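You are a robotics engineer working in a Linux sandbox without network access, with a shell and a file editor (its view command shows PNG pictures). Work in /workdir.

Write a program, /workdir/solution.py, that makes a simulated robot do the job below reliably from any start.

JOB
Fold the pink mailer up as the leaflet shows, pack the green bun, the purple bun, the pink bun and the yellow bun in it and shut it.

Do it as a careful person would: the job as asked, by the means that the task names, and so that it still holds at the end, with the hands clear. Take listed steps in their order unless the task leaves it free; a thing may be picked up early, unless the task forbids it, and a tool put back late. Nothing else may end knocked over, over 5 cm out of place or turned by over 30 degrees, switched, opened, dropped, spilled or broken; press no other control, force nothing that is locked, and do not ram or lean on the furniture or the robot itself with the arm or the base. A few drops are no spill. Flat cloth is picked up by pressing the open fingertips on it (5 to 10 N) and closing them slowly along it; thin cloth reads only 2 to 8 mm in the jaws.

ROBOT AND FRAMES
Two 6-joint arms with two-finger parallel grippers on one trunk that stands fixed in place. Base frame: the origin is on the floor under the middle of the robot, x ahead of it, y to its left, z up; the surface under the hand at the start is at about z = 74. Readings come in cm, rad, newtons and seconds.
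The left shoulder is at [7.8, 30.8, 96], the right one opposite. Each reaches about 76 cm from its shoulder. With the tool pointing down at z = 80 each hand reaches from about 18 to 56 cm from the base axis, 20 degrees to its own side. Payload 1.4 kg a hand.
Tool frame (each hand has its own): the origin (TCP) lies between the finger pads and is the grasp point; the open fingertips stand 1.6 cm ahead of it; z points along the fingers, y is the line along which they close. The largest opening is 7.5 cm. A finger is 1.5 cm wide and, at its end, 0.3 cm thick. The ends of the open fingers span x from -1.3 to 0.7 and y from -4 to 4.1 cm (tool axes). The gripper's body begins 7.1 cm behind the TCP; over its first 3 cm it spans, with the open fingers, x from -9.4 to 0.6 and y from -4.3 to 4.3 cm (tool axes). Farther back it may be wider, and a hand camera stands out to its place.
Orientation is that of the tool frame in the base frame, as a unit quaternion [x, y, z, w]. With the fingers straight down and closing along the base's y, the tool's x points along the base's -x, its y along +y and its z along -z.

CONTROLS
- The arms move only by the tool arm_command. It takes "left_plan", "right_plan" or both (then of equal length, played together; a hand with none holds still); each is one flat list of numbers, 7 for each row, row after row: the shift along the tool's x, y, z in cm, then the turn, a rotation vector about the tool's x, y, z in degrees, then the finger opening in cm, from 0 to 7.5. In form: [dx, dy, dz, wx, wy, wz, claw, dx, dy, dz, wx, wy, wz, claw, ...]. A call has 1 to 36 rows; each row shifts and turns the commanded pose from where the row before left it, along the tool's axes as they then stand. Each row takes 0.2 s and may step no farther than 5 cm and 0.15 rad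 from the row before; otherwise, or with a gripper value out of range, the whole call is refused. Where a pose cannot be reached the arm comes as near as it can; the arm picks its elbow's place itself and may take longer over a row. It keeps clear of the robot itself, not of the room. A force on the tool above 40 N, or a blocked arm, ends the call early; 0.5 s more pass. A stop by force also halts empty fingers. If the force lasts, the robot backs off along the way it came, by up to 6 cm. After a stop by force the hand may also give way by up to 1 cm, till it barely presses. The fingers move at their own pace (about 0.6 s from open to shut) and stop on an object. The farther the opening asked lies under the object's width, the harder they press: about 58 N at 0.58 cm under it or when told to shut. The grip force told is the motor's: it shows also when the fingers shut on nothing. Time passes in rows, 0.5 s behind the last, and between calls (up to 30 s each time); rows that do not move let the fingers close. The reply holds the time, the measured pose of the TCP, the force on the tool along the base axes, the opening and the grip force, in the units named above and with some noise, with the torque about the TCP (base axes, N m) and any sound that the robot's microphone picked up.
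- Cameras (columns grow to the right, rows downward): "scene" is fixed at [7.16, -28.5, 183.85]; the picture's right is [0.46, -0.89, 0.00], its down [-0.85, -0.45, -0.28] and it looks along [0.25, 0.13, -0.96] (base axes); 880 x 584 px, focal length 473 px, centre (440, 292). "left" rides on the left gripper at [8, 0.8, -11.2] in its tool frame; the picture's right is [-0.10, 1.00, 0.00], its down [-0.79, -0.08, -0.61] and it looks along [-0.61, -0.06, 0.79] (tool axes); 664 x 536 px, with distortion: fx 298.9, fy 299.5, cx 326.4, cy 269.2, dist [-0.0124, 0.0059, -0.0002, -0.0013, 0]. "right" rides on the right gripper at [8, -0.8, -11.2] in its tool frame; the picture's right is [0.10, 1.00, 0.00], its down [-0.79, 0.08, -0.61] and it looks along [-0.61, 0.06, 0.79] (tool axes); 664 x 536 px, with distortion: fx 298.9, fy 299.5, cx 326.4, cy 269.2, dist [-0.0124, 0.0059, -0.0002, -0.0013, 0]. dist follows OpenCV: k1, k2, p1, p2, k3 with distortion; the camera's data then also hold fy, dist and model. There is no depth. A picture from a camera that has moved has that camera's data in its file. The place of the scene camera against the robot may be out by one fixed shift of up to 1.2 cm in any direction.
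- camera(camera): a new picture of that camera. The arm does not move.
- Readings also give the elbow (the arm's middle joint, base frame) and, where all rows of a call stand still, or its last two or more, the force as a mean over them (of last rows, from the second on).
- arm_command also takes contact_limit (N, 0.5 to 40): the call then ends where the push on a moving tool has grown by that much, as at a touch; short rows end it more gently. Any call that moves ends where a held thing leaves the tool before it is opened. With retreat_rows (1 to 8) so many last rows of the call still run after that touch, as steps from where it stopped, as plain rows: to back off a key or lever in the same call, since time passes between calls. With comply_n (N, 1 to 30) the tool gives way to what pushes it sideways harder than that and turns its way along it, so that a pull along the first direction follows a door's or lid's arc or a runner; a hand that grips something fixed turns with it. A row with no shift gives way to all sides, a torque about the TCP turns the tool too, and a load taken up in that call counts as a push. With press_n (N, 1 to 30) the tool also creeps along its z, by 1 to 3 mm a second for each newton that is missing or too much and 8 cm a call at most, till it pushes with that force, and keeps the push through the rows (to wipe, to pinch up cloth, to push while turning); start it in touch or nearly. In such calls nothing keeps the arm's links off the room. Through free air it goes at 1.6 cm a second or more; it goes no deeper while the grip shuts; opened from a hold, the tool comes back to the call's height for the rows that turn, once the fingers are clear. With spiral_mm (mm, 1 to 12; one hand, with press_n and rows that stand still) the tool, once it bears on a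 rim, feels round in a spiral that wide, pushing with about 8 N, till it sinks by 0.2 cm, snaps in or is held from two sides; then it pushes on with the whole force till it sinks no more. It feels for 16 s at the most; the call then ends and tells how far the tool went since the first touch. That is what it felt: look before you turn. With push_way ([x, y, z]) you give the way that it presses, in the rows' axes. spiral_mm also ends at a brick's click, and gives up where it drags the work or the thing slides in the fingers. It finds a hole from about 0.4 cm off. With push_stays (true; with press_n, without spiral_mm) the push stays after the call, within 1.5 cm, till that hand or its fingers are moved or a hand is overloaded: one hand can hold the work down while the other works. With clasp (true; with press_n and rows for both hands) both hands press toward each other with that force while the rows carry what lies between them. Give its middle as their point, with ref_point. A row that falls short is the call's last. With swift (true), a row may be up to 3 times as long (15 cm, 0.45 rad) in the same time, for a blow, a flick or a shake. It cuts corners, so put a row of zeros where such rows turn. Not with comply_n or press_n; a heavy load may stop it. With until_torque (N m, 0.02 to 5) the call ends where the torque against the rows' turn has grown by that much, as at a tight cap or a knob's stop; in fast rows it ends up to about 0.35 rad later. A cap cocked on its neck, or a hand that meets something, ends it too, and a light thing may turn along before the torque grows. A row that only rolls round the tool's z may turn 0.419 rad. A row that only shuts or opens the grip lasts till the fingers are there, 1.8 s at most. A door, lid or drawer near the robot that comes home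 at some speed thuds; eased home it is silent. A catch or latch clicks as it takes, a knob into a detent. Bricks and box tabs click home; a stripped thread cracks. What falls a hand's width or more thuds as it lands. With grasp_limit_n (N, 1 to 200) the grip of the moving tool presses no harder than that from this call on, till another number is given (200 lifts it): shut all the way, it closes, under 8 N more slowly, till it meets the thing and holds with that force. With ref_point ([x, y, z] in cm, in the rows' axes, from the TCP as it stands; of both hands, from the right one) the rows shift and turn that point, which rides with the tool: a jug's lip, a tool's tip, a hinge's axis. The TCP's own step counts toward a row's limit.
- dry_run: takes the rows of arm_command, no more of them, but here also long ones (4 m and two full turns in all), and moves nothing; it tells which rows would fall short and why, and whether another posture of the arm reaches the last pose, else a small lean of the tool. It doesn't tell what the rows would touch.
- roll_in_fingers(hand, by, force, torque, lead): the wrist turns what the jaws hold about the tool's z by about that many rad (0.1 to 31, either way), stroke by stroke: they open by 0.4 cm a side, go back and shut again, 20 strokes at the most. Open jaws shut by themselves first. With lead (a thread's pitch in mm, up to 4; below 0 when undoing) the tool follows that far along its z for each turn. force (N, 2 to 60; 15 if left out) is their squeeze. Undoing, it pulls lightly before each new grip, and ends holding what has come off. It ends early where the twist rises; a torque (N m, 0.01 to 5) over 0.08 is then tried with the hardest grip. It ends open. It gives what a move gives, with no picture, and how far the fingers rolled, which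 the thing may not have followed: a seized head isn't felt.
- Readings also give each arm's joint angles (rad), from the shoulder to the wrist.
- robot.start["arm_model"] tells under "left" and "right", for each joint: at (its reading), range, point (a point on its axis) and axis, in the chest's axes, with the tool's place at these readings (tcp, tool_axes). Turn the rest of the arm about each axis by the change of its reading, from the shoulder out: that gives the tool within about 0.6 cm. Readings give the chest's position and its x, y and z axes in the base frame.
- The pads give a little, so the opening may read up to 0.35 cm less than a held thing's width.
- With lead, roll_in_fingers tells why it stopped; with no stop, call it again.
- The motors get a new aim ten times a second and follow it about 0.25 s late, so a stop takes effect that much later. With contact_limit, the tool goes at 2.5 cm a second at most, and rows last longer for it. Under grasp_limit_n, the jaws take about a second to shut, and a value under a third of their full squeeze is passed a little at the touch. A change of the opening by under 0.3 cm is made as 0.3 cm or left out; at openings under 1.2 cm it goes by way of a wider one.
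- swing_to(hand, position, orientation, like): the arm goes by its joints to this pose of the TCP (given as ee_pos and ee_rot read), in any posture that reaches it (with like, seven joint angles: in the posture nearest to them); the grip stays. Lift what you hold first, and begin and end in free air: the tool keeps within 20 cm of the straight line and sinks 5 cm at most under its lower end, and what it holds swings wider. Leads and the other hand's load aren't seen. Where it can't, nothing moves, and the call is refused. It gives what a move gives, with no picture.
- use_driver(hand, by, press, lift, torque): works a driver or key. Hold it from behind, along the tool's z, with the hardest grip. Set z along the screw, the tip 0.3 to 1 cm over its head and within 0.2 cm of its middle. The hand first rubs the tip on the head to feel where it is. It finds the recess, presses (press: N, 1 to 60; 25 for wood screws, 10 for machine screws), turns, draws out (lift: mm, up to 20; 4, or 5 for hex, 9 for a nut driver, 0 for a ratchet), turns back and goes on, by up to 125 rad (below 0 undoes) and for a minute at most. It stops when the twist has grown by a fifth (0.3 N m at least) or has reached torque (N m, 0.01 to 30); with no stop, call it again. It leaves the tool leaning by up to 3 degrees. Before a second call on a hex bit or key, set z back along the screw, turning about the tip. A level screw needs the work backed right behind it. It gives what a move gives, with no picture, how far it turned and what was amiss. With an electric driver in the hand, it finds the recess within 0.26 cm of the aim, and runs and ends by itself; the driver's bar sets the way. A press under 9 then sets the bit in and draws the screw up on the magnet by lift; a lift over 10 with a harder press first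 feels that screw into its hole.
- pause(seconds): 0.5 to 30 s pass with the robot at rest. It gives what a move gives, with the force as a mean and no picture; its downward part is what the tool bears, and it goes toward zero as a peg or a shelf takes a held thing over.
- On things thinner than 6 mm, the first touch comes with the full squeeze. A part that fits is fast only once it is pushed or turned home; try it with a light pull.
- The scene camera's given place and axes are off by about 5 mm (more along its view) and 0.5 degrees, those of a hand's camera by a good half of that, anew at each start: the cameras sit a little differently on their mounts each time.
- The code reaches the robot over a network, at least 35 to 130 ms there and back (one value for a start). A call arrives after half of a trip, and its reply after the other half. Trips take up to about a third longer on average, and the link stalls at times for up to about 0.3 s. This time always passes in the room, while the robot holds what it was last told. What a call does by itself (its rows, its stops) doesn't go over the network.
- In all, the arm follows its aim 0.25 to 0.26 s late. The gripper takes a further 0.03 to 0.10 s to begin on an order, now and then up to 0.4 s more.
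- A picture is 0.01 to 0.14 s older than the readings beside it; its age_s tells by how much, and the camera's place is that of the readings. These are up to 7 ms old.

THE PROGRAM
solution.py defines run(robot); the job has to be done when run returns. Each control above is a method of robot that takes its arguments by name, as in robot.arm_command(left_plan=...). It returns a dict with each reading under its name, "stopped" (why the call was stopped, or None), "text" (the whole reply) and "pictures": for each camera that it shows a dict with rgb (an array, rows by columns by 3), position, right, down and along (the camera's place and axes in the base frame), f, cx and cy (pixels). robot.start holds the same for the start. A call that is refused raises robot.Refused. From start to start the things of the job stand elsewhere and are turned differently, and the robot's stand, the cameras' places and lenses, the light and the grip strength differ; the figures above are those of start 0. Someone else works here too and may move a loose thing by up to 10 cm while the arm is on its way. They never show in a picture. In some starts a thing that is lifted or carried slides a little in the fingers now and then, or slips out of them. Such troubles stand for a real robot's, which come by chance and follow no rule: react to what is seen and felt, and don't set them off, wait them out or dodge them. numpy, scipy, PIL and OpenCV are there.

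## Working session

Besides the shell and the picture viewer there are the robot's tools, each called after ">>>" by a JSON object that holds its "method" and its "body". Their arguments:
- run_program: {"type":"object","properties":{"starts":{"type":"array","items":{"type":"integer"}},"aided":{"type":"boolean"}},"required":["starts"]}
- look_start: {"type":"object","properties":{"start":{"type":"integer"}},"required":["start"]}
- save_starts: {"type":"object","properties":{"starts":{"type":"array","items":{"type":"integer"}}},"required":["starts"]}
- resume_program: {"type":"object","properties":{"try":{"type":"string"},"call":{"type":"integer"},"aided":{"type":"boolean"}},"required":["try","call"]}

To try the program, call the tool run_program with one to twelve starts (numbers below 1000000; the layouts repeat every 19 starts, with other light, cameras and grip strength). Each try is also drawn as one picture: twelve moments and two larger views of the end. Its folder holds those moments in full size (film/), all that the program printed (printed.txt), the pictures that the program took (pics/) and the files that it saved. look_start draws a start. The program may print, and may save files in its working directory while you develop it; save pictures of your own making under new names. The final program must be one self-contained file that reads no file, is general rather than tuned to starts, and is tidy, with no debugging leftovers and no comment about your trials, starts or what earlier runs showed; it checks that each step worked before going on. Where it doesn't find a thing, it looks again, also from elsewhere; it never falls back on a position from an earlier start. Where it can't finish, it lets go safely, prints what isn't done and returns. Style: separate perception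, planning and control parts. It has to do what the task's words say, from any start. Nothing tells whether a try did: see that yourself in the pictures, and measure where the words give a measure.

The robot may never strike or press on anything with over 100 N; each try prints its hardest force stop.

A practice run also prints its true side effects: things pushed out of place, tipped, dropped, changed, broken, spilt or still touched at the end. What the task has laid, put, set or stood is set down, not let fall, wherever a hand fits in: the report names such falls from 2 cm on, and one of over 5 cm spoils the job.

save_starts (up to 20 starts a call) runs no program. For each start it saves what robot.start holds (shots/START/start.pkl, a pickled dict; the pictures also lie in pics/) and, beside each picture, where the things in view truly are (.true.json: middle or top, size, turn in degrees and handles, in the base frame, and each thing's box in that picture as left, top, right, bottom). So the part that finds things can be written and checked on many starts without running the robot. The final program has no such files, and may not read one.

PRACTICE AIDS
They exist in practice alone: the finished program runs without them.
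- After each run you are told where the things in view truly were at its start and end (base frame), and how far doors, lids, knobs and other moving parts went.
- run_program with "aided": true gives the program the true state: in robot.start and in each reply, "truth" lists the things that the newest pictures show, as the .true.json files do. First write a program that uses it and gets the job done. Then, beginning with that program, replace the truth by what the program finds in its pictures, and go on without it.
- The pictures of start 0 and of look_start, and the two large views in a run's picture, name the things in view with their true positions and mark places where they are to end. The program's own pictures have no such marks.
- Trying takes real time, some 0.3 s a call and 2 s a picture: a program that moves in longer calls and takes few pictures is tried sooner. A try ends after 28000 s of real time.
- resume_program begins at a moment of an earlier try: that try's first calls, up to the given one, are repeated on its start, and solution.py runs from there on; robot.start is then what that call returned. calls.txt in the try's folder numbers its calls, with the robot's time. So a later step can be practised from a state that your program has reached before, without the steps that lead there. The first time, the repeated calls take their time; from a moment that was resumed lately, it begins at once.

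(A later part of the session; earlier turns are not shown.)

View /workdir/pics/scenes_0.png

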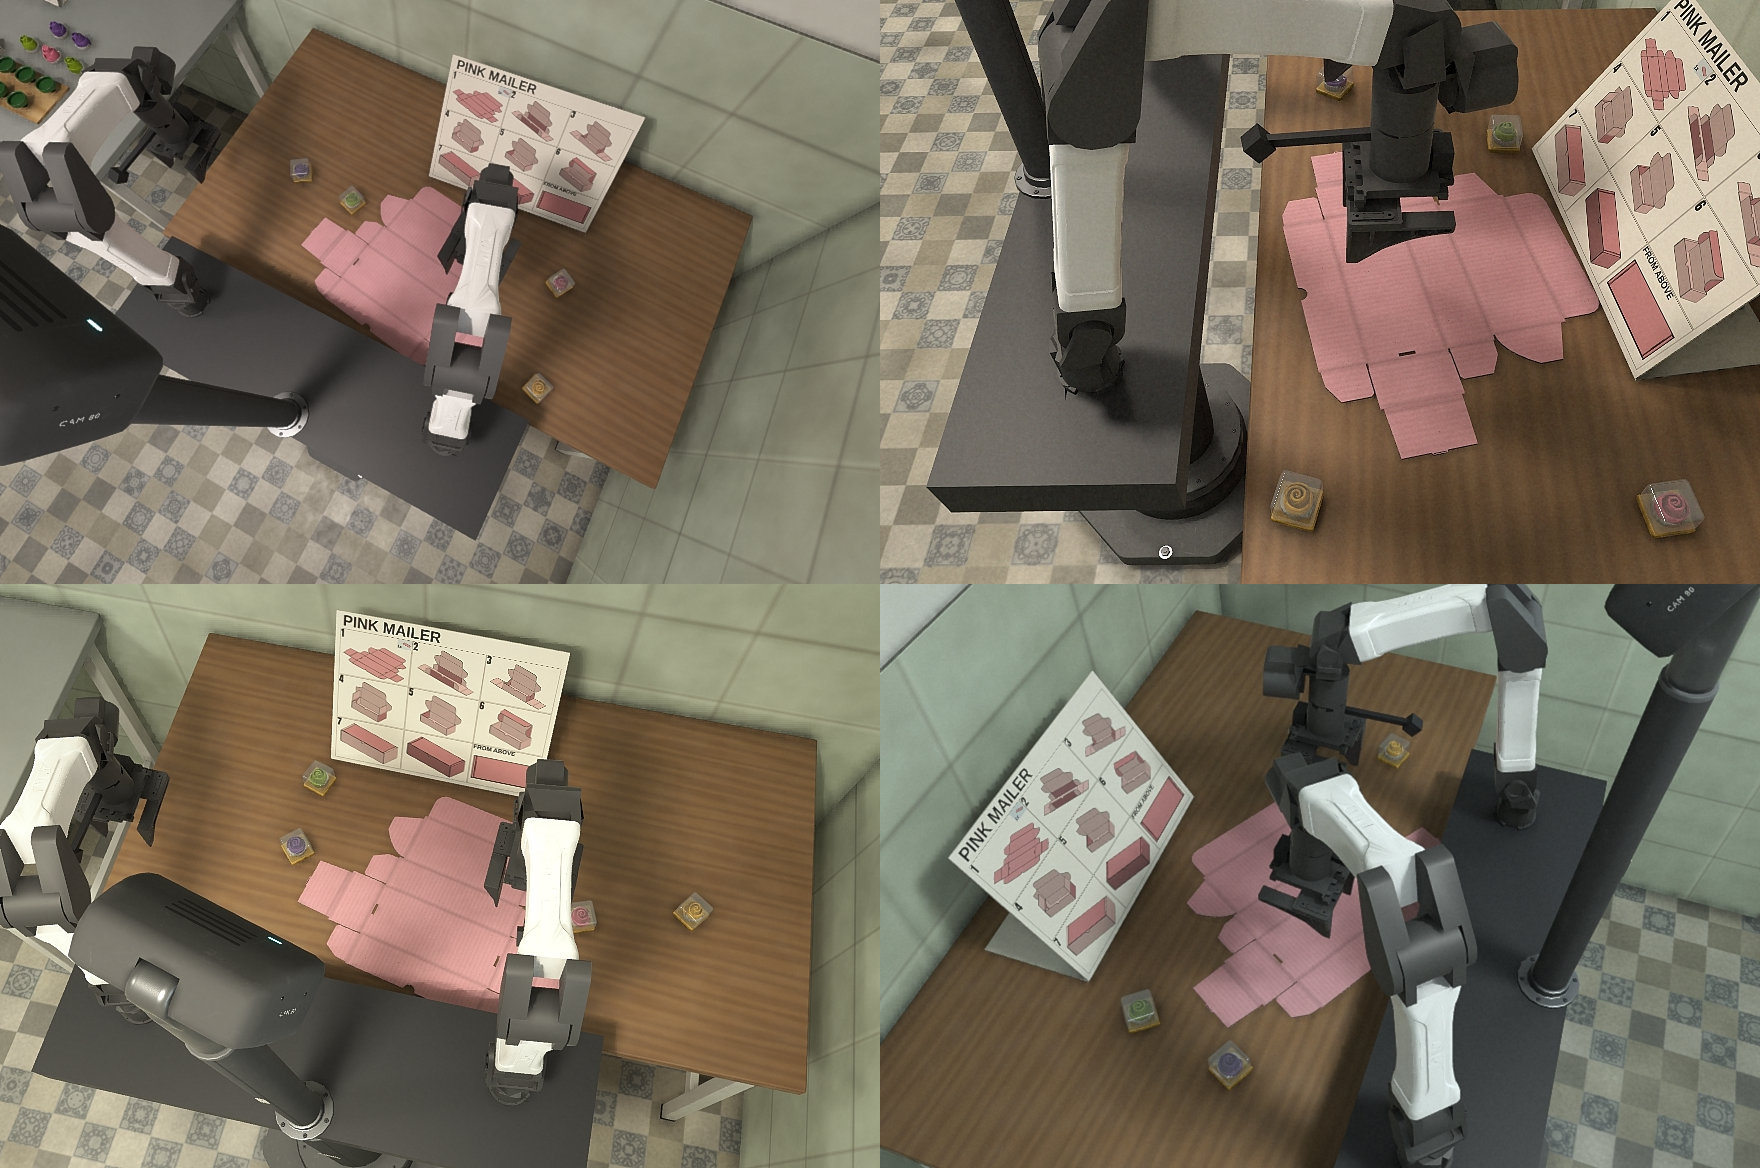

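View /workdir/pics/scenes_4.png

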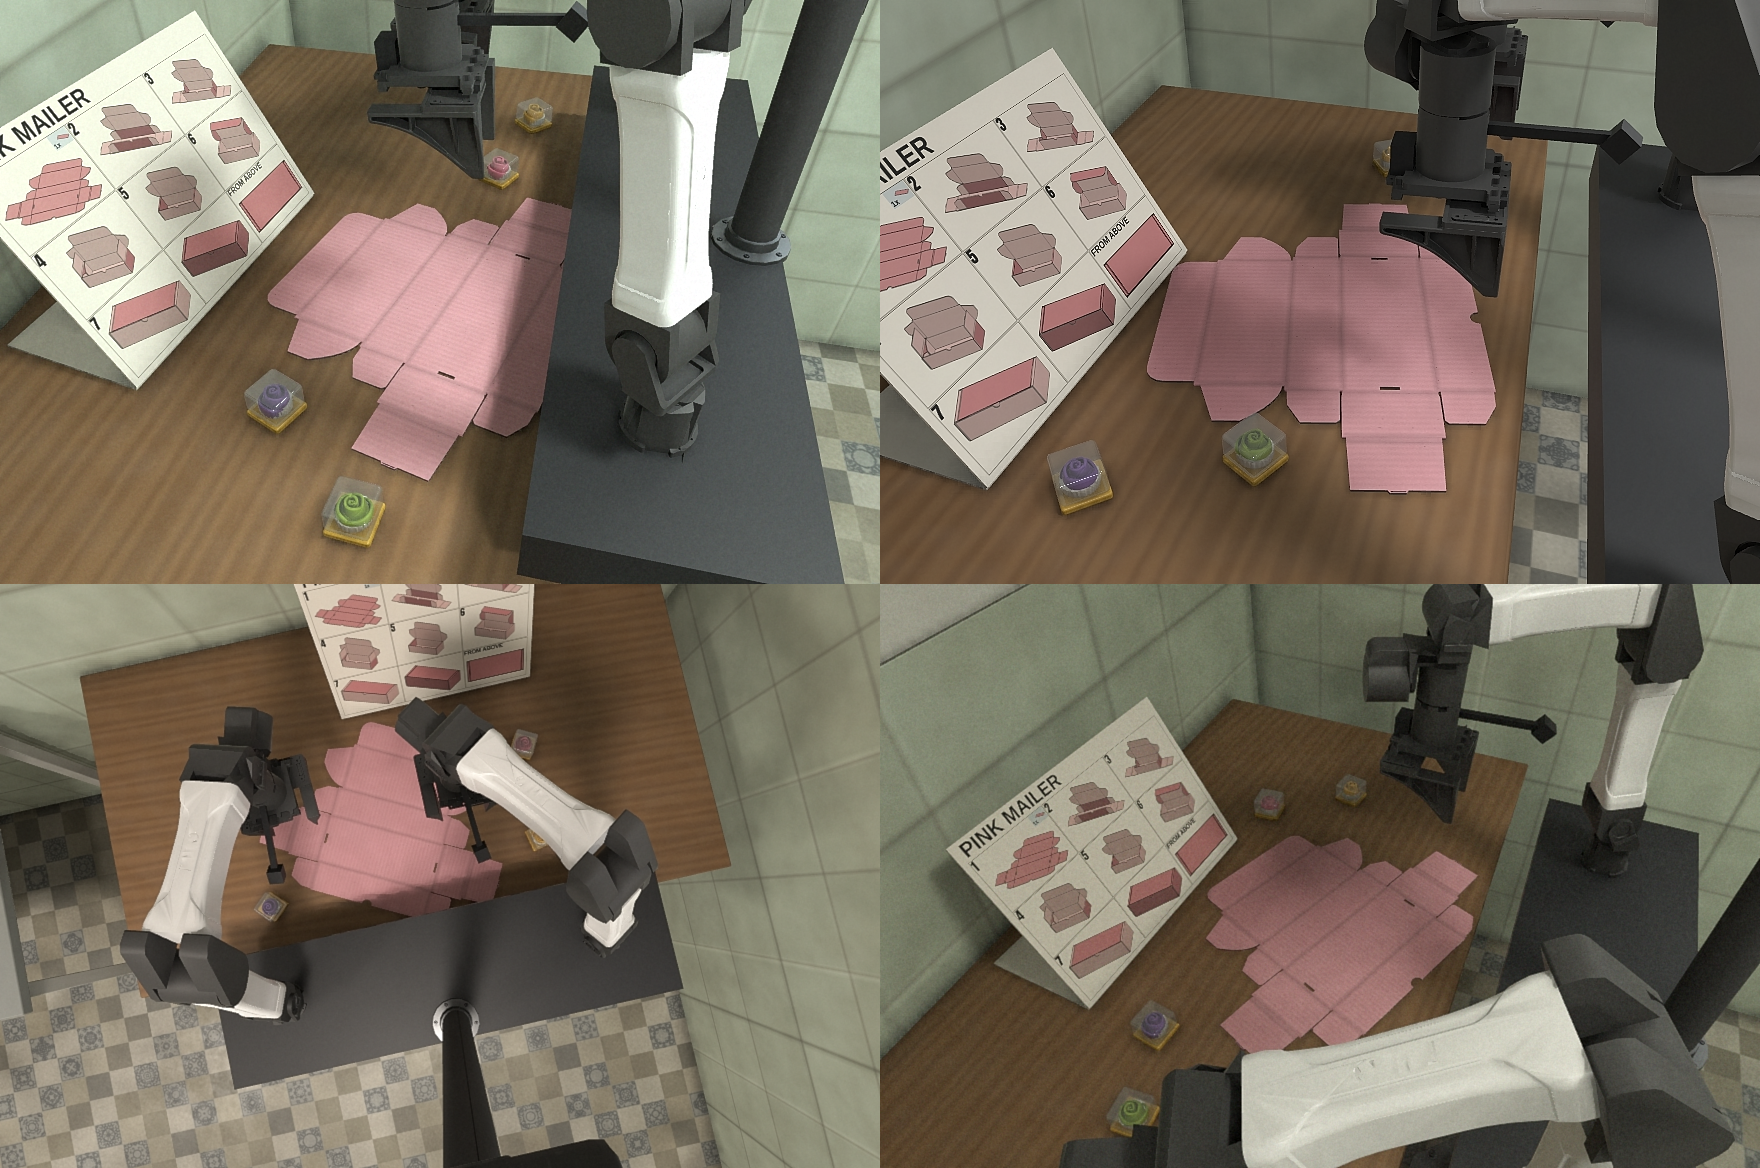

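View /workdir/pics/scenes_8.png

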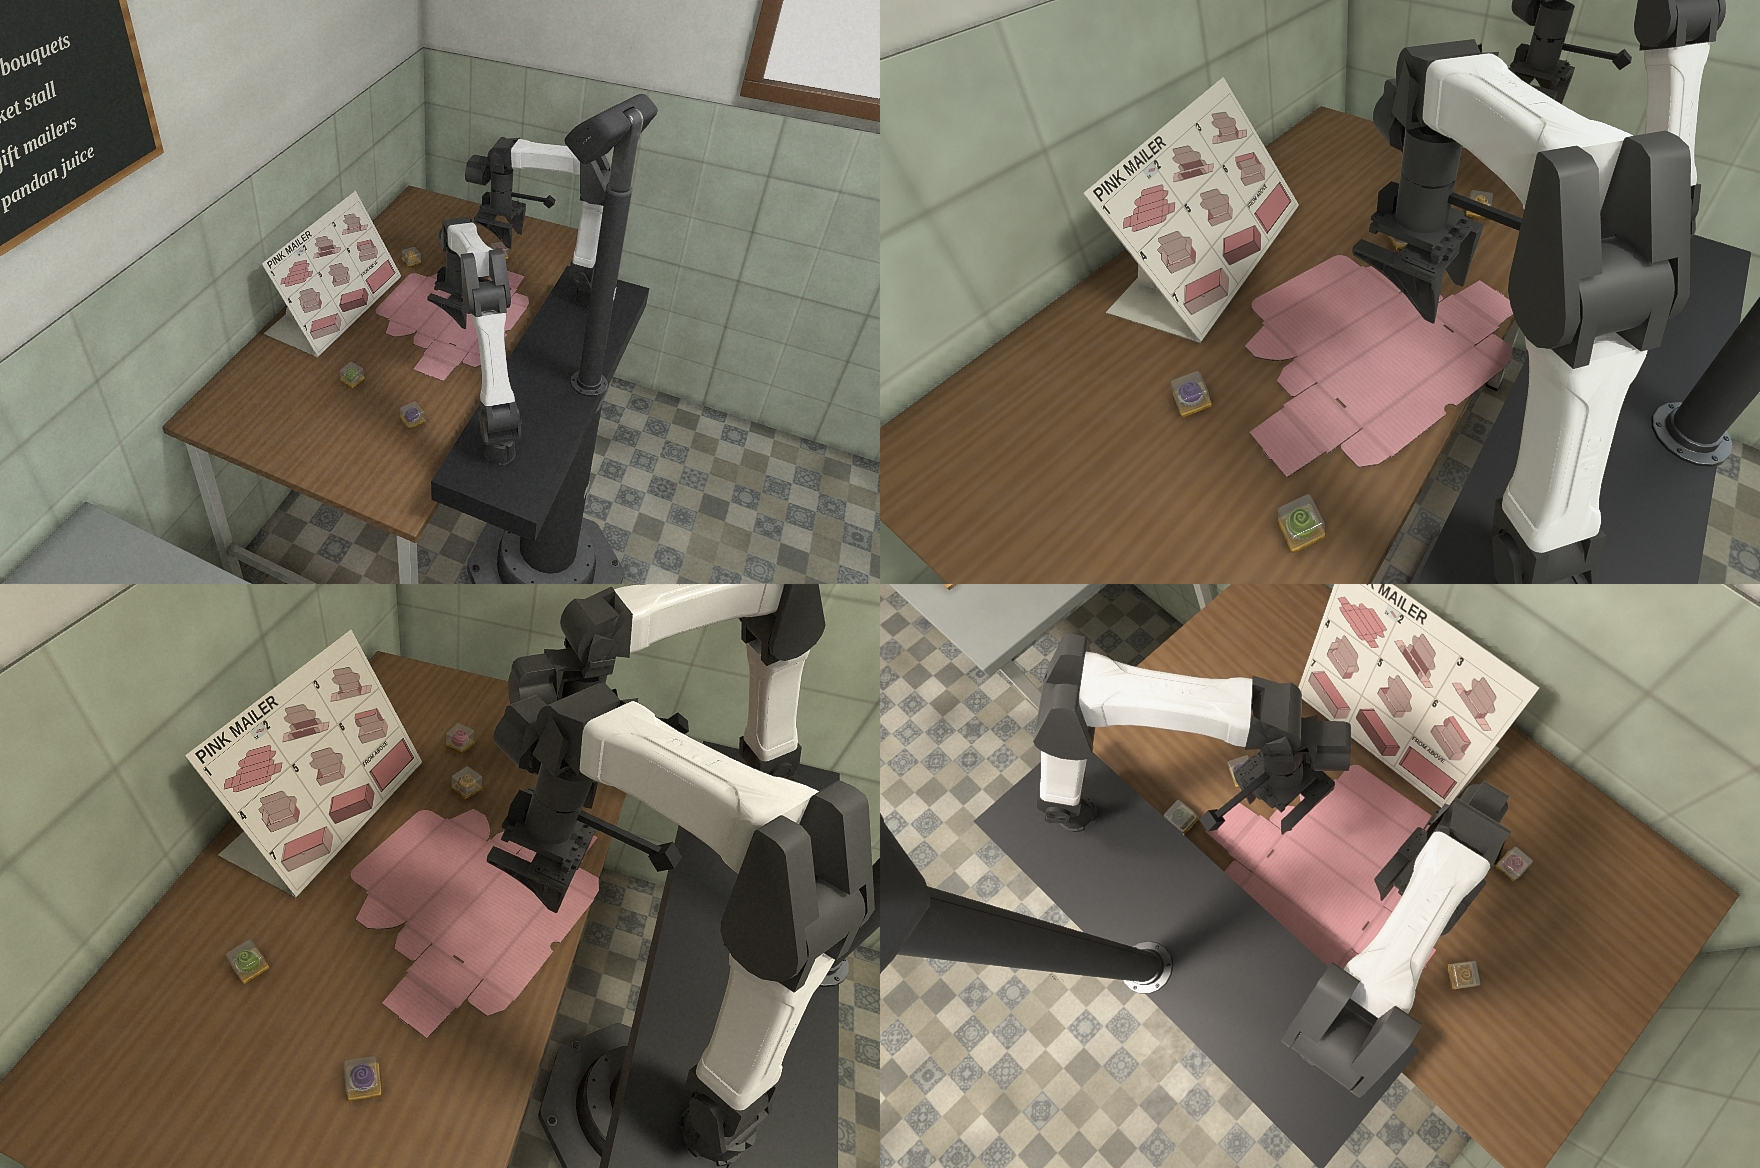

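View /workdir/pics/scenes_12.png

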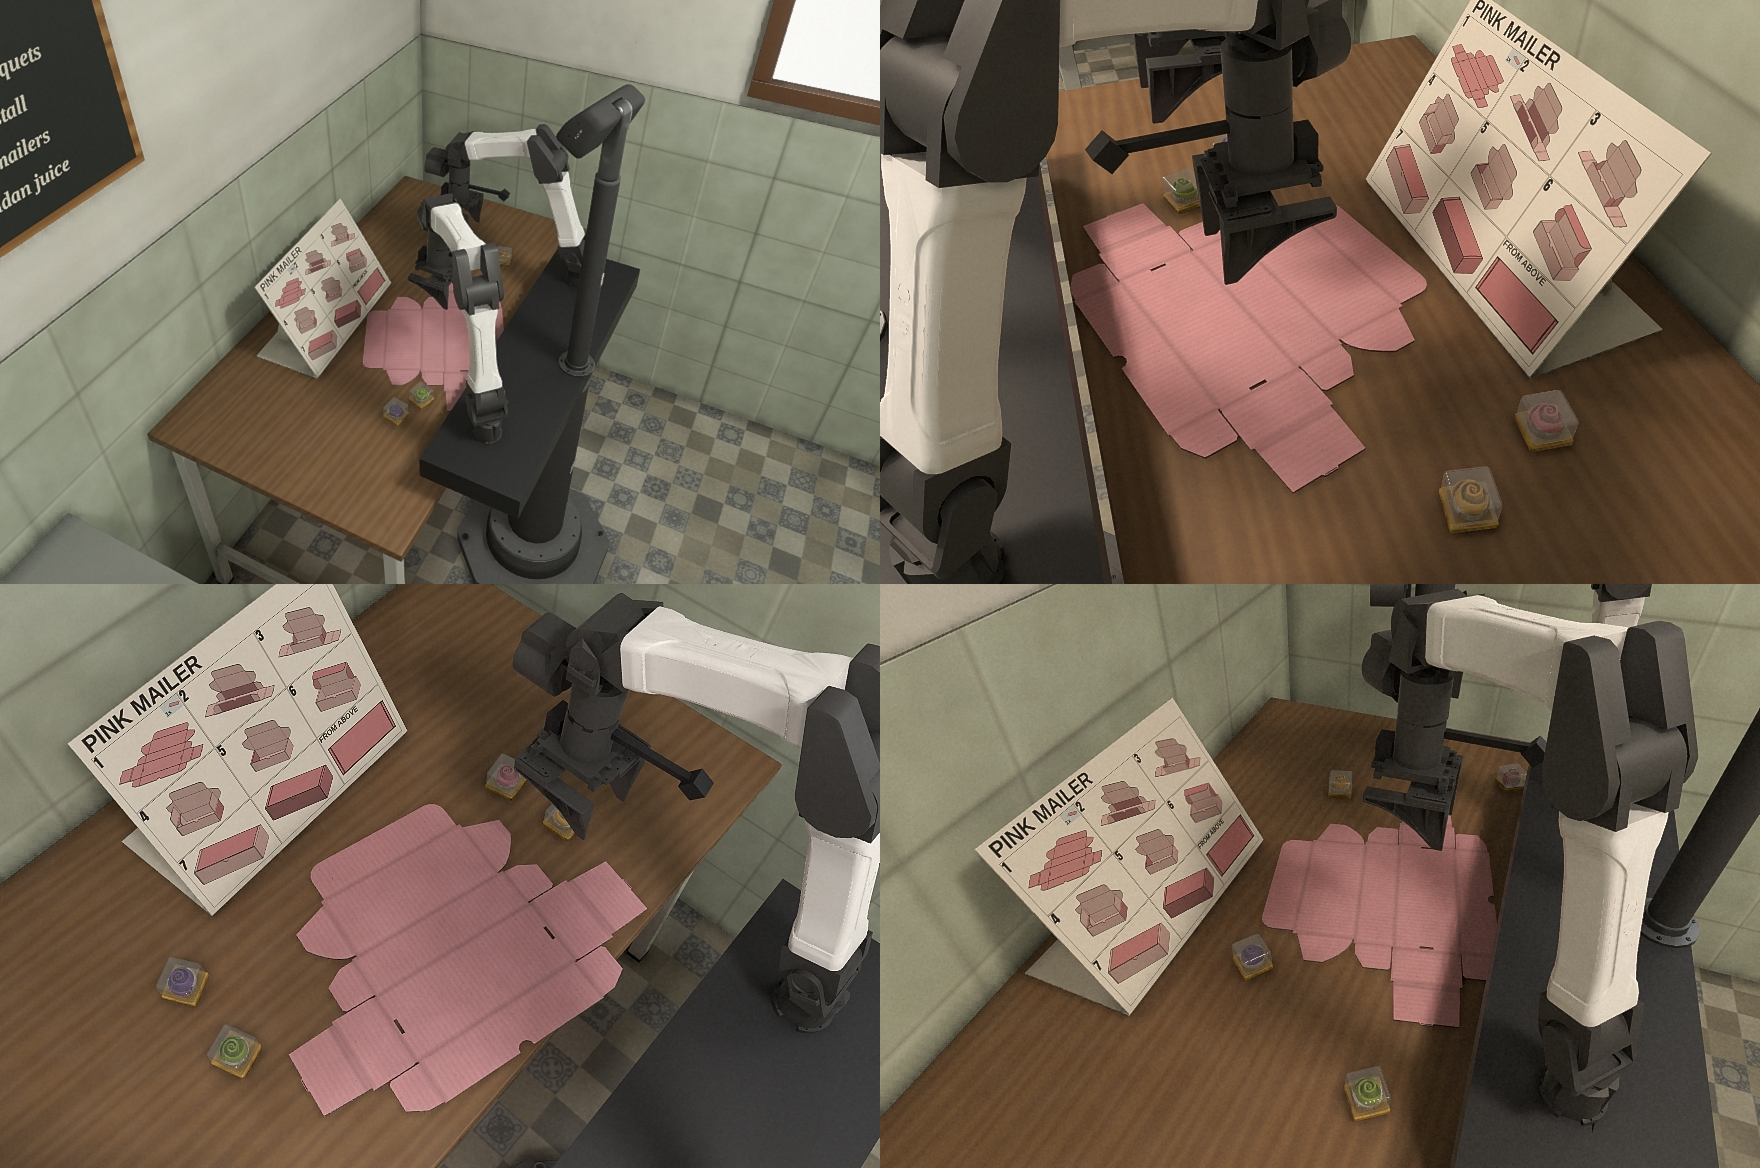

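```bash
cd /workdir; python3 - <<'E'
import cv2, numpy as np
im=cv2.imread('shots/4/pics/000_scene.png')
# leaflet corners in start 14
im=cv2.imread('shots/14/pics/000_scene.png')
src=np.float32([[68,158],[303,-45],[408,146],[213,330]])
dst=np.float32([[0,0],[1500,0],[1500,1100],[0,1100]])
H=cv2.getPerspectiveTransform(src,dst)
cv2.imwrite('pics/leaflet.png',cv2.warpPerspective(im,H,(1500,1100),flags=cv2.INTER_CUBIC))
E
python3 - <<'E'
import json,numpy as np
# gather all part info in the mailer's frame
from collections import defaultdict
acc=defaultdict(list)
for i in range(19):
    th={}
    for c in ['scene','left','right']:
        for t in json.load(open(f'/workdir/shots/{i}/pics/000_{c}.true.json'))['things']:
            th[t['name']]=t
    m=th['pink mailer']; c=np.array(m['centre'])
    b=np.array(th['pink mailer tuck flap']['centre'])-np.array(th['pink mailer front wall']['centre']) if 'pink mailer tuck flap' in th and 'pink mailer front wall' in th else None
    if b is None: continue
    a=np.arctan2(b[1],b[0])
    R=np.array([[np.cos(a),-np.sin(a),0],[np.sin(a),np.cos(a),0],[0,0,1]])
    for n,t in th.items():
        if 'pivot' in t:
            h=t.get('handles',[t['centre']])[0]
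            acc[n].append(np.r_[R.T@(t['centre']-c),R.T@(t['pivot']-c),R.T@(h-c),R.T@np.array(t['axis']),t['now'],t['shut_open']])
np.set_printoptions(precision=2,suppress=True,linewidth=200)
for n,v in acc.items(): print(n.ljust(34),len(v),np.mean(v,0))
E
```

```text
pink mailer right back ear         2 [  8.12 -14.73   0.     8.32 -12.49   0.     7.74 -16.39   0.    -1.     0.     0.     0.    90.     0.  ]
pink mailer right outer wall       2 [ -0.05 -16.01   0.    -0.05 -12.84   0.    -0.05 -16.01   0.    -1.     0.     0.     0.    90.     0.  ]
pink mailer right wall top         2 [ -0.01 -19.43   0.    -0.02 -19.12   0.    -0.01 -19.43   0.    -1.     0.     0.     0.    90.     0.  ]
pink mailer right inner wall       2 [ -0.07 -22.87   0.    -0.05 -19.74   0.    -0.04 -25.21   0.    -1.     0.     0.     0.    90.     0.  ]
pink mailer right lid wing         2 [ 16.39 -13.99   0.    16.28 -11.71   0.    17.38 -16.29   0.    -1.     0.     0.     0.    90.     0.  ]
pink mailer right front ear        2 [ -8.14 -14.73   0.    -8.4  -12.48   0.    -7.8  -16.39   0.    -1.     0.     0.     0.    90.     0.  ]
pink mailer back wall              2 [ 8.29 -0.02  0.    5.12 -0.02  0.    8.29 -0.02  0.   -0.   -1.    0.    0.   90.    0.  ]
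pink mailer lid                    2 [16.46 -0.01  0.   11.4   0.01  0.   16.46 -0.01  0.   -0.   -1.    0.    0.   90.    0.  ]
pink mailer front wall             2 [-8.34  0.01  0.   -5.16  0.    0.   -8.34  0.01  0.    0.    1.    0.    0.   90.    0.  ]
pink mailer tuck flap              2 [24.23  0.01  0.   21.41  0.04  0.   26.17  0.    0.   -0.   -1.    0.    0.   90.    0.  ]
```

View /workdir/pics/leaflet.png

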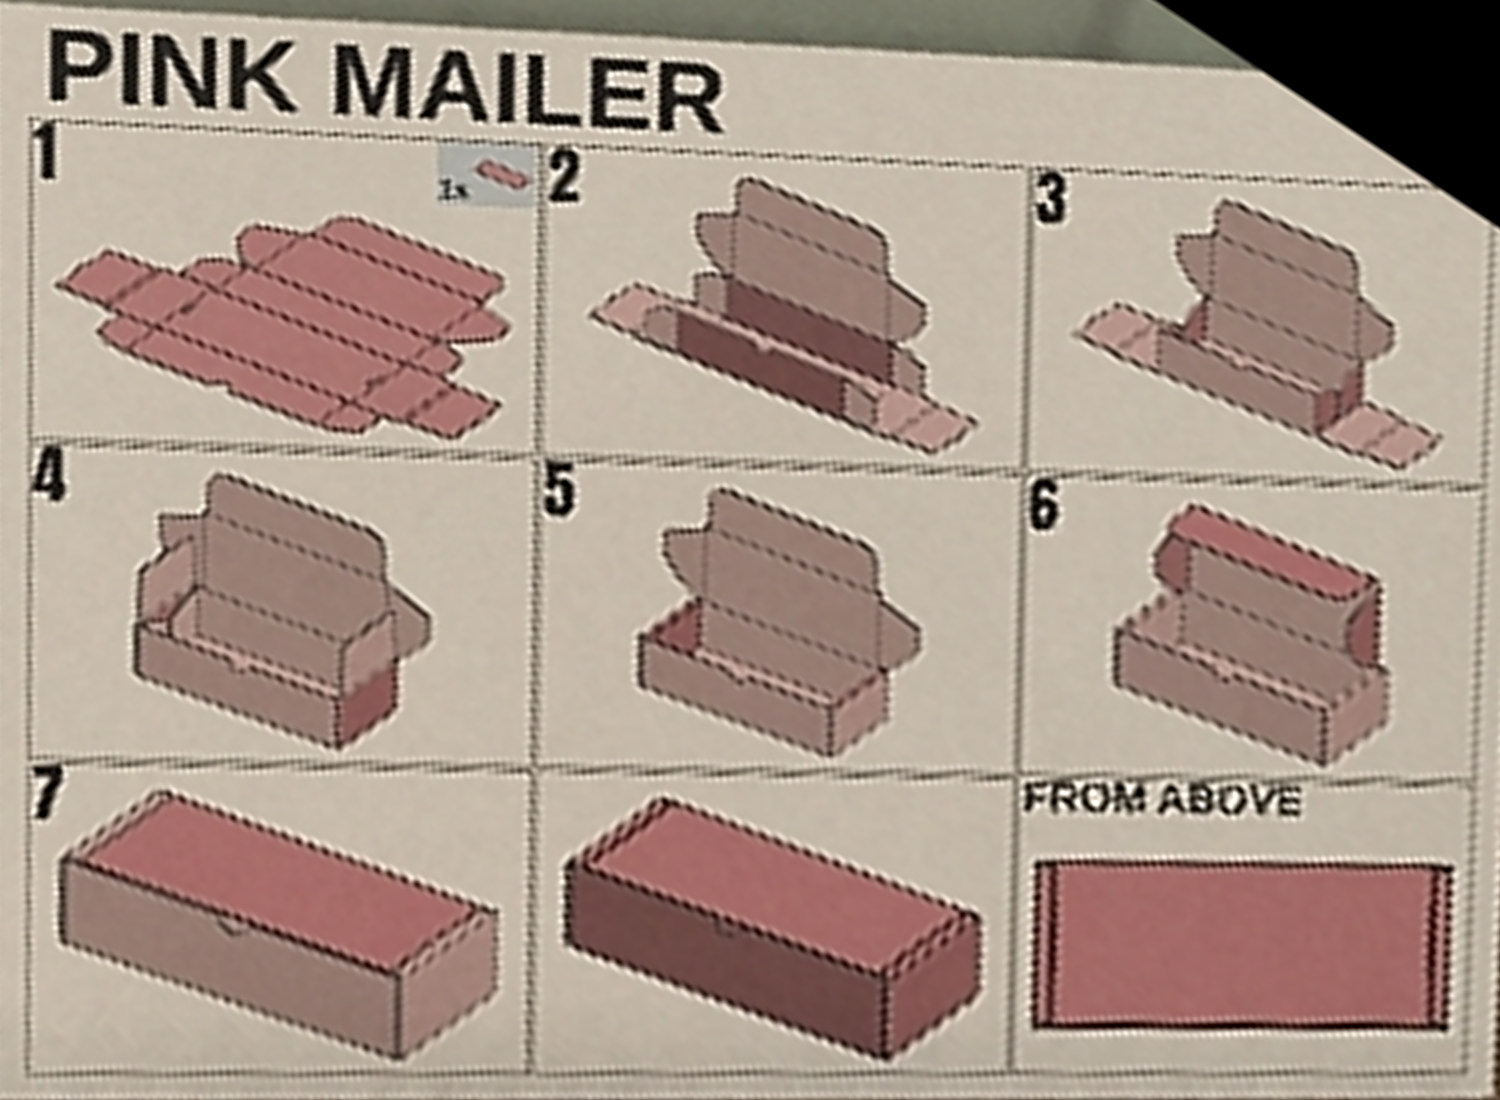

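```bash
mkdir -p /workdir/dev; cd /workdir; cat > solution.py <<'E'
import numpy as np, time, os, pickle
from scipy.spatial.transform import Rotation as Ro
def run(robot):
    print(os.getcwd(), [a for a in dir(robot) if not a.startswith('_')])
    t=time.time()
    r=robot.arm_command(left_plan=[0,0,0,0,0,0,7.5], right_plan=[0,0,0,0,0,0,7.5])
    print(time.time()-t, r.keys(), list(r['pictures'].keys()))
    print(r['text'])
    t=time.time()
    r=robot.arm_command(right_plan=[0,-2,0,0,0,0,0]*5)
    print(time.time()-t, r.keys(), list(r['pictures'].keys()))
    print(r['text'])
    t=time.time()
    r=robot.camera(camera='right')
    print(time.time()-t, r.keys(), list(r['pictures'].keys()))
    print(r['text'])
    print(r.get('truth'))
    r=robot.dry_run(right_plan=[0,-2,0,0,0,0,0,-50,0,0,0,0,0,0])
    print(r.keys(), r['text'])
    t=time.time()
    r=robot.pause(seconds=1)
    print(time.time()-t,r.keys(), r['text'])
E
```

```text
(no output)
```

>>> {"method": "run_program", "body": {"starts": [0], "aided": true}}

```text
start 0: the program ran to its end; ended at 4 s after 5 calls; force stops 0; side effects: none; picture: runs/002_start0/film.png
truly, at the start (base frame, cm): pink mailer middle [30.4, -4.3, 74.1], turned -99.0 degrees; green bun middle [45.7, 16.3, 76.0], turned -110.0 degrees; pink mailer inside top [30.8, -4.3, 74.3], turned -99.0 degrees; purple bun middle [46.9, 32.1, 76.0], turned -146.0 degrees; pink bun middle [49.4, -38.4, 76.0], turned -120.0 degrees; yellow bun middle [24.6, -43.6, 76.0], turned -108.0 degrees; pink mailer right back ear middle [36.2, -20.1, 74.1], turned to 0.0 degrees (shut 90.0, open 0.0); pink mailer right outer wall middle [27.9, -20.1, 74.1], turned to -0.0 degrees (shut 90.0, open 0.0); pink mailer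 right wall top middle [27.4, -23.5, 74.1], turned to -0.0 degrees (shut 90.0, open 0.0); pink mailer right inner wall middle [26.8, -26.9, 74.1], turned to -0.0 degrees (shut 90.0, open 0.0); pink mailer right lid wing middle [44.5, -20.7, 74.1], turned to 0.0 degrees (shut 90.0, open 0.0); pink mailer right front ear middle [20.1, -17.6, 74.1], turned to -0.0 degrees (shut 90.0, open 0.0); pink mailer back wall middle [38.6, -5.6, 74.1], turned to -0.0 degrees (shut 90.0, open 0.0); pink mailer lid middle [46.7, -6.9, 74.1], turned to -0.0 degrees (shut 90.0, open 0.0); pink mailer front wall middle [22.2, -3.0, 74.1], turned to 0.0 degrees (shut 90.0, open 0.0); pink mailer tuck flap middle [54.4, -8.1, 74.1], turned to -0.0 degrees (shut 90.0, open 0.0)
truly, at the end (base frame, cm): pink mailer middle [30.4, -4.3, 74.1], turned -99.0 degrees; green bun middle [45.7, 16.3, 76.0], turned -110.0 degrees; pink mailer inside top [30.8, -4.3, 74.3], turned -99.0 degrees; purple bun middle [46.9, 32.1, 76.0], turned -146.0 degrees; pink bun middle [49.4, -38.4, 76.0], turned -120.0 degrees; yellow bun middle [24.6, -43.6, 76.0], turned -108.0 degrees; pink mailer right inner wall middle [26.8, -26.9, 74.1], turned to -0.0 degrees (shut 90.0, open 0.0); pink mailer right wall top middle [27.4, -23.5, 74.1], turned to -0.0 degrees (shut 90.0, open 0.0); pink mailer right back ear middle [36.2, -20.1, 74.1], turned to 0.0 degrees (shut 90.0, open 0.0); pink mailer right outer wall middle [27.9, -20.1, 74.1], turned to -0.0 degrees (shut 90.0, open 0.0); pink mailer right lid wing middle [44.5, -20.7, 74.1], turned to 0.0 degrees (shut 90.0, open 0.0); pink mailer right front ear middle [20.1, -17.6, 74.1], turned to -0.0 degrees (shut 90.0, open 0.0); pink mailer back wall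 middle [38.6, -5.6, 74.1], turned to -0.0 degrees (shut 90.0, open 0.0); pink mailer left inner wall middle [34.0, 18.3, 74.1], turned to -0.0 degrees (shut 90.0, open 0.0); pink mailer lid middle [46.7, -6.9, 74.1], turned to -0.0 degrees (shut 90.0, open 0.0); pink mailer left wall top middle [33.5, 15.0, 74.1], turned to -0.0 degrees (shut 90.0, open 0.0)
truly, parts that move: pink mailer right back ear turns from 90 (shut) to 0 (open) degrees: 0 at the start, 0 to 0 on the way, 0 at the end; pink mailer right outer wall turns from 90 (shut) to 0 (open) degrees: -0 at the start, -0 to -0 on the way, -0 at the end; pink mailer right wall top turns from 90 (shut) to 0 (open) degrees: -0 at the start, -0 to -0 on the way, -0 at the end; pink mailer right inner wall turns from 90 (shut) to 0 (open) degrees: -0 at the start, -0 to -0 on the way, -0 at the end; pink mailer right lid wing turns from 90 (shut) to 0 (open) degrees: 0 at the start, 0 to 0 on the way, 0 at the end; pink mailer right front ear turns from 90 (shut) to 0 (open) degrees: -0 at the start, -0 to -0 on the way, -0 at the end; pink mailer back wall turns from 90 (shut) to 0 (open) degrees: -0 at the start, -0 to -0 on the way, -0 at the end; pink mailer lid turns from 90 (shut) to 0 (open) degrees: -0 at the start, -0 to -0 on the way, -0 at the end
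.16, 0.0], 'pivot': [44.7, -18.4, 74.1], 'now': 0.0, 'shut_open': [90.0, 0.0]}, {'name': 'pink mailer right front ear', 'centre': [20.1, -17.6, 74.1], 'handles': [[20.2, -19.3, 74.1]], 'moves': 'turns', 'axis': [-0.99, 0.16, 0.0], 'pivot': [20.2, -15.3, 74.1], 'now': -0.0, 'shut_open': [90.0, 0.0]}, {'name': 'pink mailer back wall', 'centre': [38.6, -5.6, 74.1], 'moves': 'turns', 'axis': [-0.16, -0.99, 0.0], 'pivot': [35.5, -5.1, 74.1], 'now': -0.0, 'shut_open': [90.0, 0.0]}, {'name': 'pink mailer left inner wall', 'centre': [34.0, 18.3, 74.1], 'handles': [[34.4, 20.6, 74.1]], 'moves': 'turns', 'axis': [0.99, -0.16, 0.0], 'pivot': [33.5, 15.3, 74.1], 'now': -0.0, 'shut_open': [90.0, 0.0]}, {'name': 'pink mailer lid', 'centre': [46.7, -6.9, 74.1], 'moves': 'turns', 'axis': [-0.16, -0.99, 0.0], 'pivot': [41.7, -6.1, 74.1], 'now': -0.0, 'shut_open': [90.0, 0.0]}, {'name': 'pink mailer left wall top', 'centre': [33.5, 15.0, 74.1], 'moves': 'turns', 'axis': [0.99, -0.16, 0.0], 'pivot': [33.4, 14.6, 74.1], 'now': -0.0, 'shut_open': [90.0, 0.0]}]
dict_keys(['stopped', 'text', 'right hand would fall short', 'truth', 'pictures']) right hand would fall short: row 2 (row 2: joint 4 at its end (1 is at the shoulder); short by 36.1 cm and 0.0 rad; no clear posture reaches the last pose from here)
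0.9053566455841064 dict_keys(['stopped', 'text', 't', 'left_ee_pos', 'left_ee_rot', 'left_ft_force', 'left_mean force', 'left_wrist_torque', 'left_width', 'left_grasp_force', 'left_joint angles', 'left_elbow', 'right_ee_pos', 'right_ee_rot', 'right_ft_force', 'right_mean force', 'right_wrist_torque', 'right_width', 'right_grasp_force', 'right_joint angles', 'right_elbow', 'chest position', 'chest axes', 'truth', 'pictures']) t: 4.0
left_ee_pos: [28.69, 42.53, 95.03]
left_ee_rot: [-0.004, 1.0, 0.004, -0.002]
left_ft_force: [0.7, -0.6, -0.5]
left_mean force: [0.04, 0.19, -0.02]
left_wrist_torque: [0.0, 0.0, 0.01]
left_width: 7.5
left_grasp_force: 0.0
left_joint angles: [-0.429, 0.108, 0.0, 1.829, 1.204, 1.58, -0.424]
left_elbow: [10.41, 32.02, 122.2]
right_ee_pos: [34.07, -30.05, 95.12]
right_ee_rot: [0.002, 1.0, 0.0, -0.001]
right_ft_force: [0.2, -0.1, -0.4]
right_mean force: [-0.12, -0.11, -0.29]
right_wrist_torque: [0.0, 0.01, -0.04]
right_width: 0.0
right_grasp_force: 44.1
right_joint angles: [-0.002, 0.208, 0.0, 1.71, 1.225, 1.571, 0.002]
right_elbow: [13.51, -30.01, 121.8]
chest position: [0.01, -0.02, 95.99]
chest axes: [[1.0, 0.0, 0.0], [0.0, 1.0, 0.0], [0.0, 0.0, 1.0]]
```

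```bash
cd /workdir; ls -R runs/002_start0 | head -40; cut -c1-400 runs/002_start0/printed.txt | grep -v -E '^(left_|right_|chest)' ; cat runs/002_start0/calls.txt | cut -c1-300
```

```text
runs/002_start0:
calls.txt
film
film.png
pics
printed.txt
solution.py

runs/002_start0/film:
00_0s.png
01_0s.png
02_0s.png
03_0s.png
04_0s.png
05_0s.png
06_4s.png
07_4s.png
08_4s.png
09_4s.png
10_4s.png
11_4s.png

runs/002_start0/pics:
000_left.json
000_left.png
000_right.json
000_right.png
000_scene.json
000_scene.png
003_right.json
003_right.png
/workdir/runs/002_start0 ['Refused', 'start']
0.48935413360595703 dict_keys(['stopped', 'text', 't', 'left_ee_pos', 'left_ee_rot', 'left_ft_force', 'left_mean force', 'left_wrist_torque', 'left_width', 'left_grasp_force', 'left_joint angles', 'left_elbow', 'right_ee_pos', 'right_ee_rot', 'right_ft_force', 'right_mean force', 'right_wrist_torque', 'right_width', 'right_grasp_force', 'right_joint angles', 'right_elbow', "left joints allow a tur
t: 0.8
left joints allow a turn about the tool's z of: [1.571, -2.618]
right joints allow a turn about the tool's z of: [1.745, -2.443]
1.288649559020996 dict_keys(['stopped', 'text', 't', 'left_ee_pos', 'left_ee_rot', 'left_ft_force', 'left_wrist_torque', 'left_width', 'left_grasp_force', 'left_joint angles', 'left_elbow', 'right_ee_pos', 'right_ee_rot', 'right_ft_force', 'right_wrist_torque', 'right_width', 'right_grasp_force', 'right_joint angles', 'right_elbow', "right joints allow a turn about the tool's z of", 'chest positio
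t: 2.4
right joints allow a turn about the tool's z of: [2.094, -2.094]
0.8663108348846436 dict_keys(['stopped', 'text', 'taken', 'truth', 'pictures']) ['right']
taken
[{'name': 'pink mailer', 'centre': [30.4, -4.3, 74.1], 'size': [25.6, 10.3, 0.3], 'yaw': -99.0, 'tilt': 0, 'foot_top_z': [74.0, 74.3]}, {'name': 'green bun', 'centre': [45.7, 16.3, 76.0], 'size': [4.8, 4.8, 4.0], 'yaw': -110.0, 'tilt': 0, 'foot_top_z': [74.0, 78.0]}, {'name': 'pink mailer inside', 'top': [30.8, -4.3, 74.3], 'size': [21.2, 7.6], 'yaw': -99.0}, {'name': 'purple bun', 'centre': [46.9
dict_keys(['stopped', 'text', 'right hand would fall short', 'truth', 'pictures']) right hand would fall short: row 2 (row 2: joint 4 at its end (1 is at the shoulder); short by 36.1 cm and 0.0 rad; no clear posture reaches the last pose from here)
0.9053566455841064 dict_keys(['stopped', 'text', 't', 'left_ee_pos', 'left_ee_rot', 'left_ft_force', 'left_mean force', 'left_wrist_torque', 'left_width', 'left_grasp_force', 'left_joint angles', 'left_elbow', 'right_ee_pos', 'right_ee_rot', 'right_ft_force', 'right_mean force', 'right_wrist_torque', 'right_width', 'right_grasp_force', 'right_joint angles', 'right_elbow', 'chest position', 'chest 
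1 0.8 s arm_command
2 2.4 s arm_command
3 2.4 s camera
4 2.5 s dry_run
5 4.0 s pause
```

```bash
cd /workdir; cat > dev/util.py <<'E'
import json, pickle, numpy as np, cv2
np.set_printoptions(precision=2,suppress=True,linewidth=200)
def truth(i):
    th={}
    for c in ['scene','left','right']:
        for t in json.load(open(f'/workdir/shots/{i}/pics/000_{c}.true.json'))['things']:
            th[t['name']]=t
    return th
def start(i): return pickle.load(open(f'/workdir/shots/{i}/start.pkl','rb'))
def loadpic(path):
    d=json.load(open(path[:-4]+'.json'))
    for k in ['position','right','down','along']: d[k]=np.array(d[k],float)
    d['rgb']=cv2.imread(path)[:,:,::-1].copy()
    return d
def project(p,P):
    P=np.asarray(P,float); d=P-p['position']
    z=d@p['along']; x=d@p['right']/z; y=d@p['down']/z
    if 'dist' in p:
        k1,k2,p1,p2,k3=p['dist']; r2=x*x+y*y; g=1+k1*r2+k2*r2*r2+k3*r2**3
        x,y=x*g+2*p1*x*y+p2*(r2+2*x*x), y*g+p1*(r2+2*y*y)+2*p2*x*y
    return np.stack([p['cx']+p['f']*x,p['cy']+p.get('fy',p['f'])*y],-1)
def rz(a): return np.array([[np.cos(a),-np.sin(a),0],[np.sin(a),np.cos(a),0],[0,0,1]])
E
python3 - <<'E'
import sys; sys.path.insert(0,'/workdir/dev')
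from util import *
from collections import defaultdict
acc=defaultdict(list)
for i in range(19):
    th=truth(i); m=th['pink mailer']; c=np.array(m['centre'])
    a=np.radians(m['yaw']+90)
    parts=[t for t in th.values() if 'pivot' in t]
    # refine angle with axes
    R=rz(a)
    for t in parts:
        h=t.get('handles',[t['centre']])[0]
        acc[t['name']].append(np.r_[R.T@(t['centre']-c),R.T@(t['pivot']-c),R.T@(h-c)])
for n,v in acc.items(): print(n.ljust(34),len(v),np.mean(v,0))
# rectify
outs=[]
for i in [14,5]:
    th=truth(i); m=th['pink mailer']; c=np.array(m['centre']); R=rz(np.radians(m['yaw']+90))
    p=start(i)['pictures']['scene']
    s=25
    X,Y=np.meshgrid(np.arange(30,-15,-1/s),np.arange(29,-29,-1/s),indexing='ij')
    P=np.stack([X,Y,0*X+0.15],-1)@R.T+c
    uv=project(p,P).astype(np.float32)
    im=cv2.remap(p['rgb'],uv[...,0],uv[...,1],cv2.INTER_CUBIC)
    cv2.imwrite(f'/workdir/pics/rect{i}.png',im[:,:,::-1])
E
```

```text
pink mailer right back ear         13 [  8.19 -14.72   0.     8.39 -12.47   0.     7.81 -16.4    0.  ]
pink mailer right outer wall       18 [  0.02 -15.99   0.     0.02 -12.83   0.     0.02 -15.99   0.  ]
pink mailer right wall top         18 [  0.03 -19.47   0.     0.02 -19.13   0.     0.03 -19.47   0.  ]
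pink mailer right inner wall       16 [  0.05 -22.86   0.     0.03 -19.79   0.     0.05 -25.21   0.  ]
pink mailer right lid wing         8 [ 16.47 -13.94   0.    16.31 -11.63   0.    17.45 -16.23   0.  ]
pink mailer right front ear        16 [ -8.14 -14.76   0.    -8.37 -12.49   0.    -7.77 -16.43   0.  ]
pink mailer back wall              12 [ 8.3  -0.01  0.    5.15  0.01  0.    8.3  -0.01  0.  ]
pink mailer lid                    6 [16.47 -0.02  0.   11.43 -0.01  0.   16.47 -0.02  0.  ]
pink mailer front wall             15 [-8.27  0.01  0.   -5.14  0.01  0.   -8.27  0.01  0.  ]
pink mailer tuck flap              2 [24.23  0.13  0.   21.41  0.15  0.   26.17  0.14  0.  ]
pink mailer left wall top          13 [ 0.03 19.49  0.    0.03 19.14  0.    0.03 19.49  0.  ]
pink mailer left inner wall        11 [ 0.03 22.88  0.    0.03 19.81  0.    0.03 25.22  0.  ]
pink mailer left outer wall        15 [ 0.02 16.02  0.    0.01 12.84  0.    0.02 16.02  0.  ]
pink mailer left front ear         15 [-8.15 14.76  0.   -8.37 12.5   0.   -7.77 16.46  0.  ]
pink mailer left back ear          11 [ 8.18 14.76  0.    8.41 12.49  0.    7.8  16.45  0.  ]
pink mailer left lid wing          1 [16.49 13.84  0.   16.36 11.53  0.   17.51 16.12  0.  ]
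```

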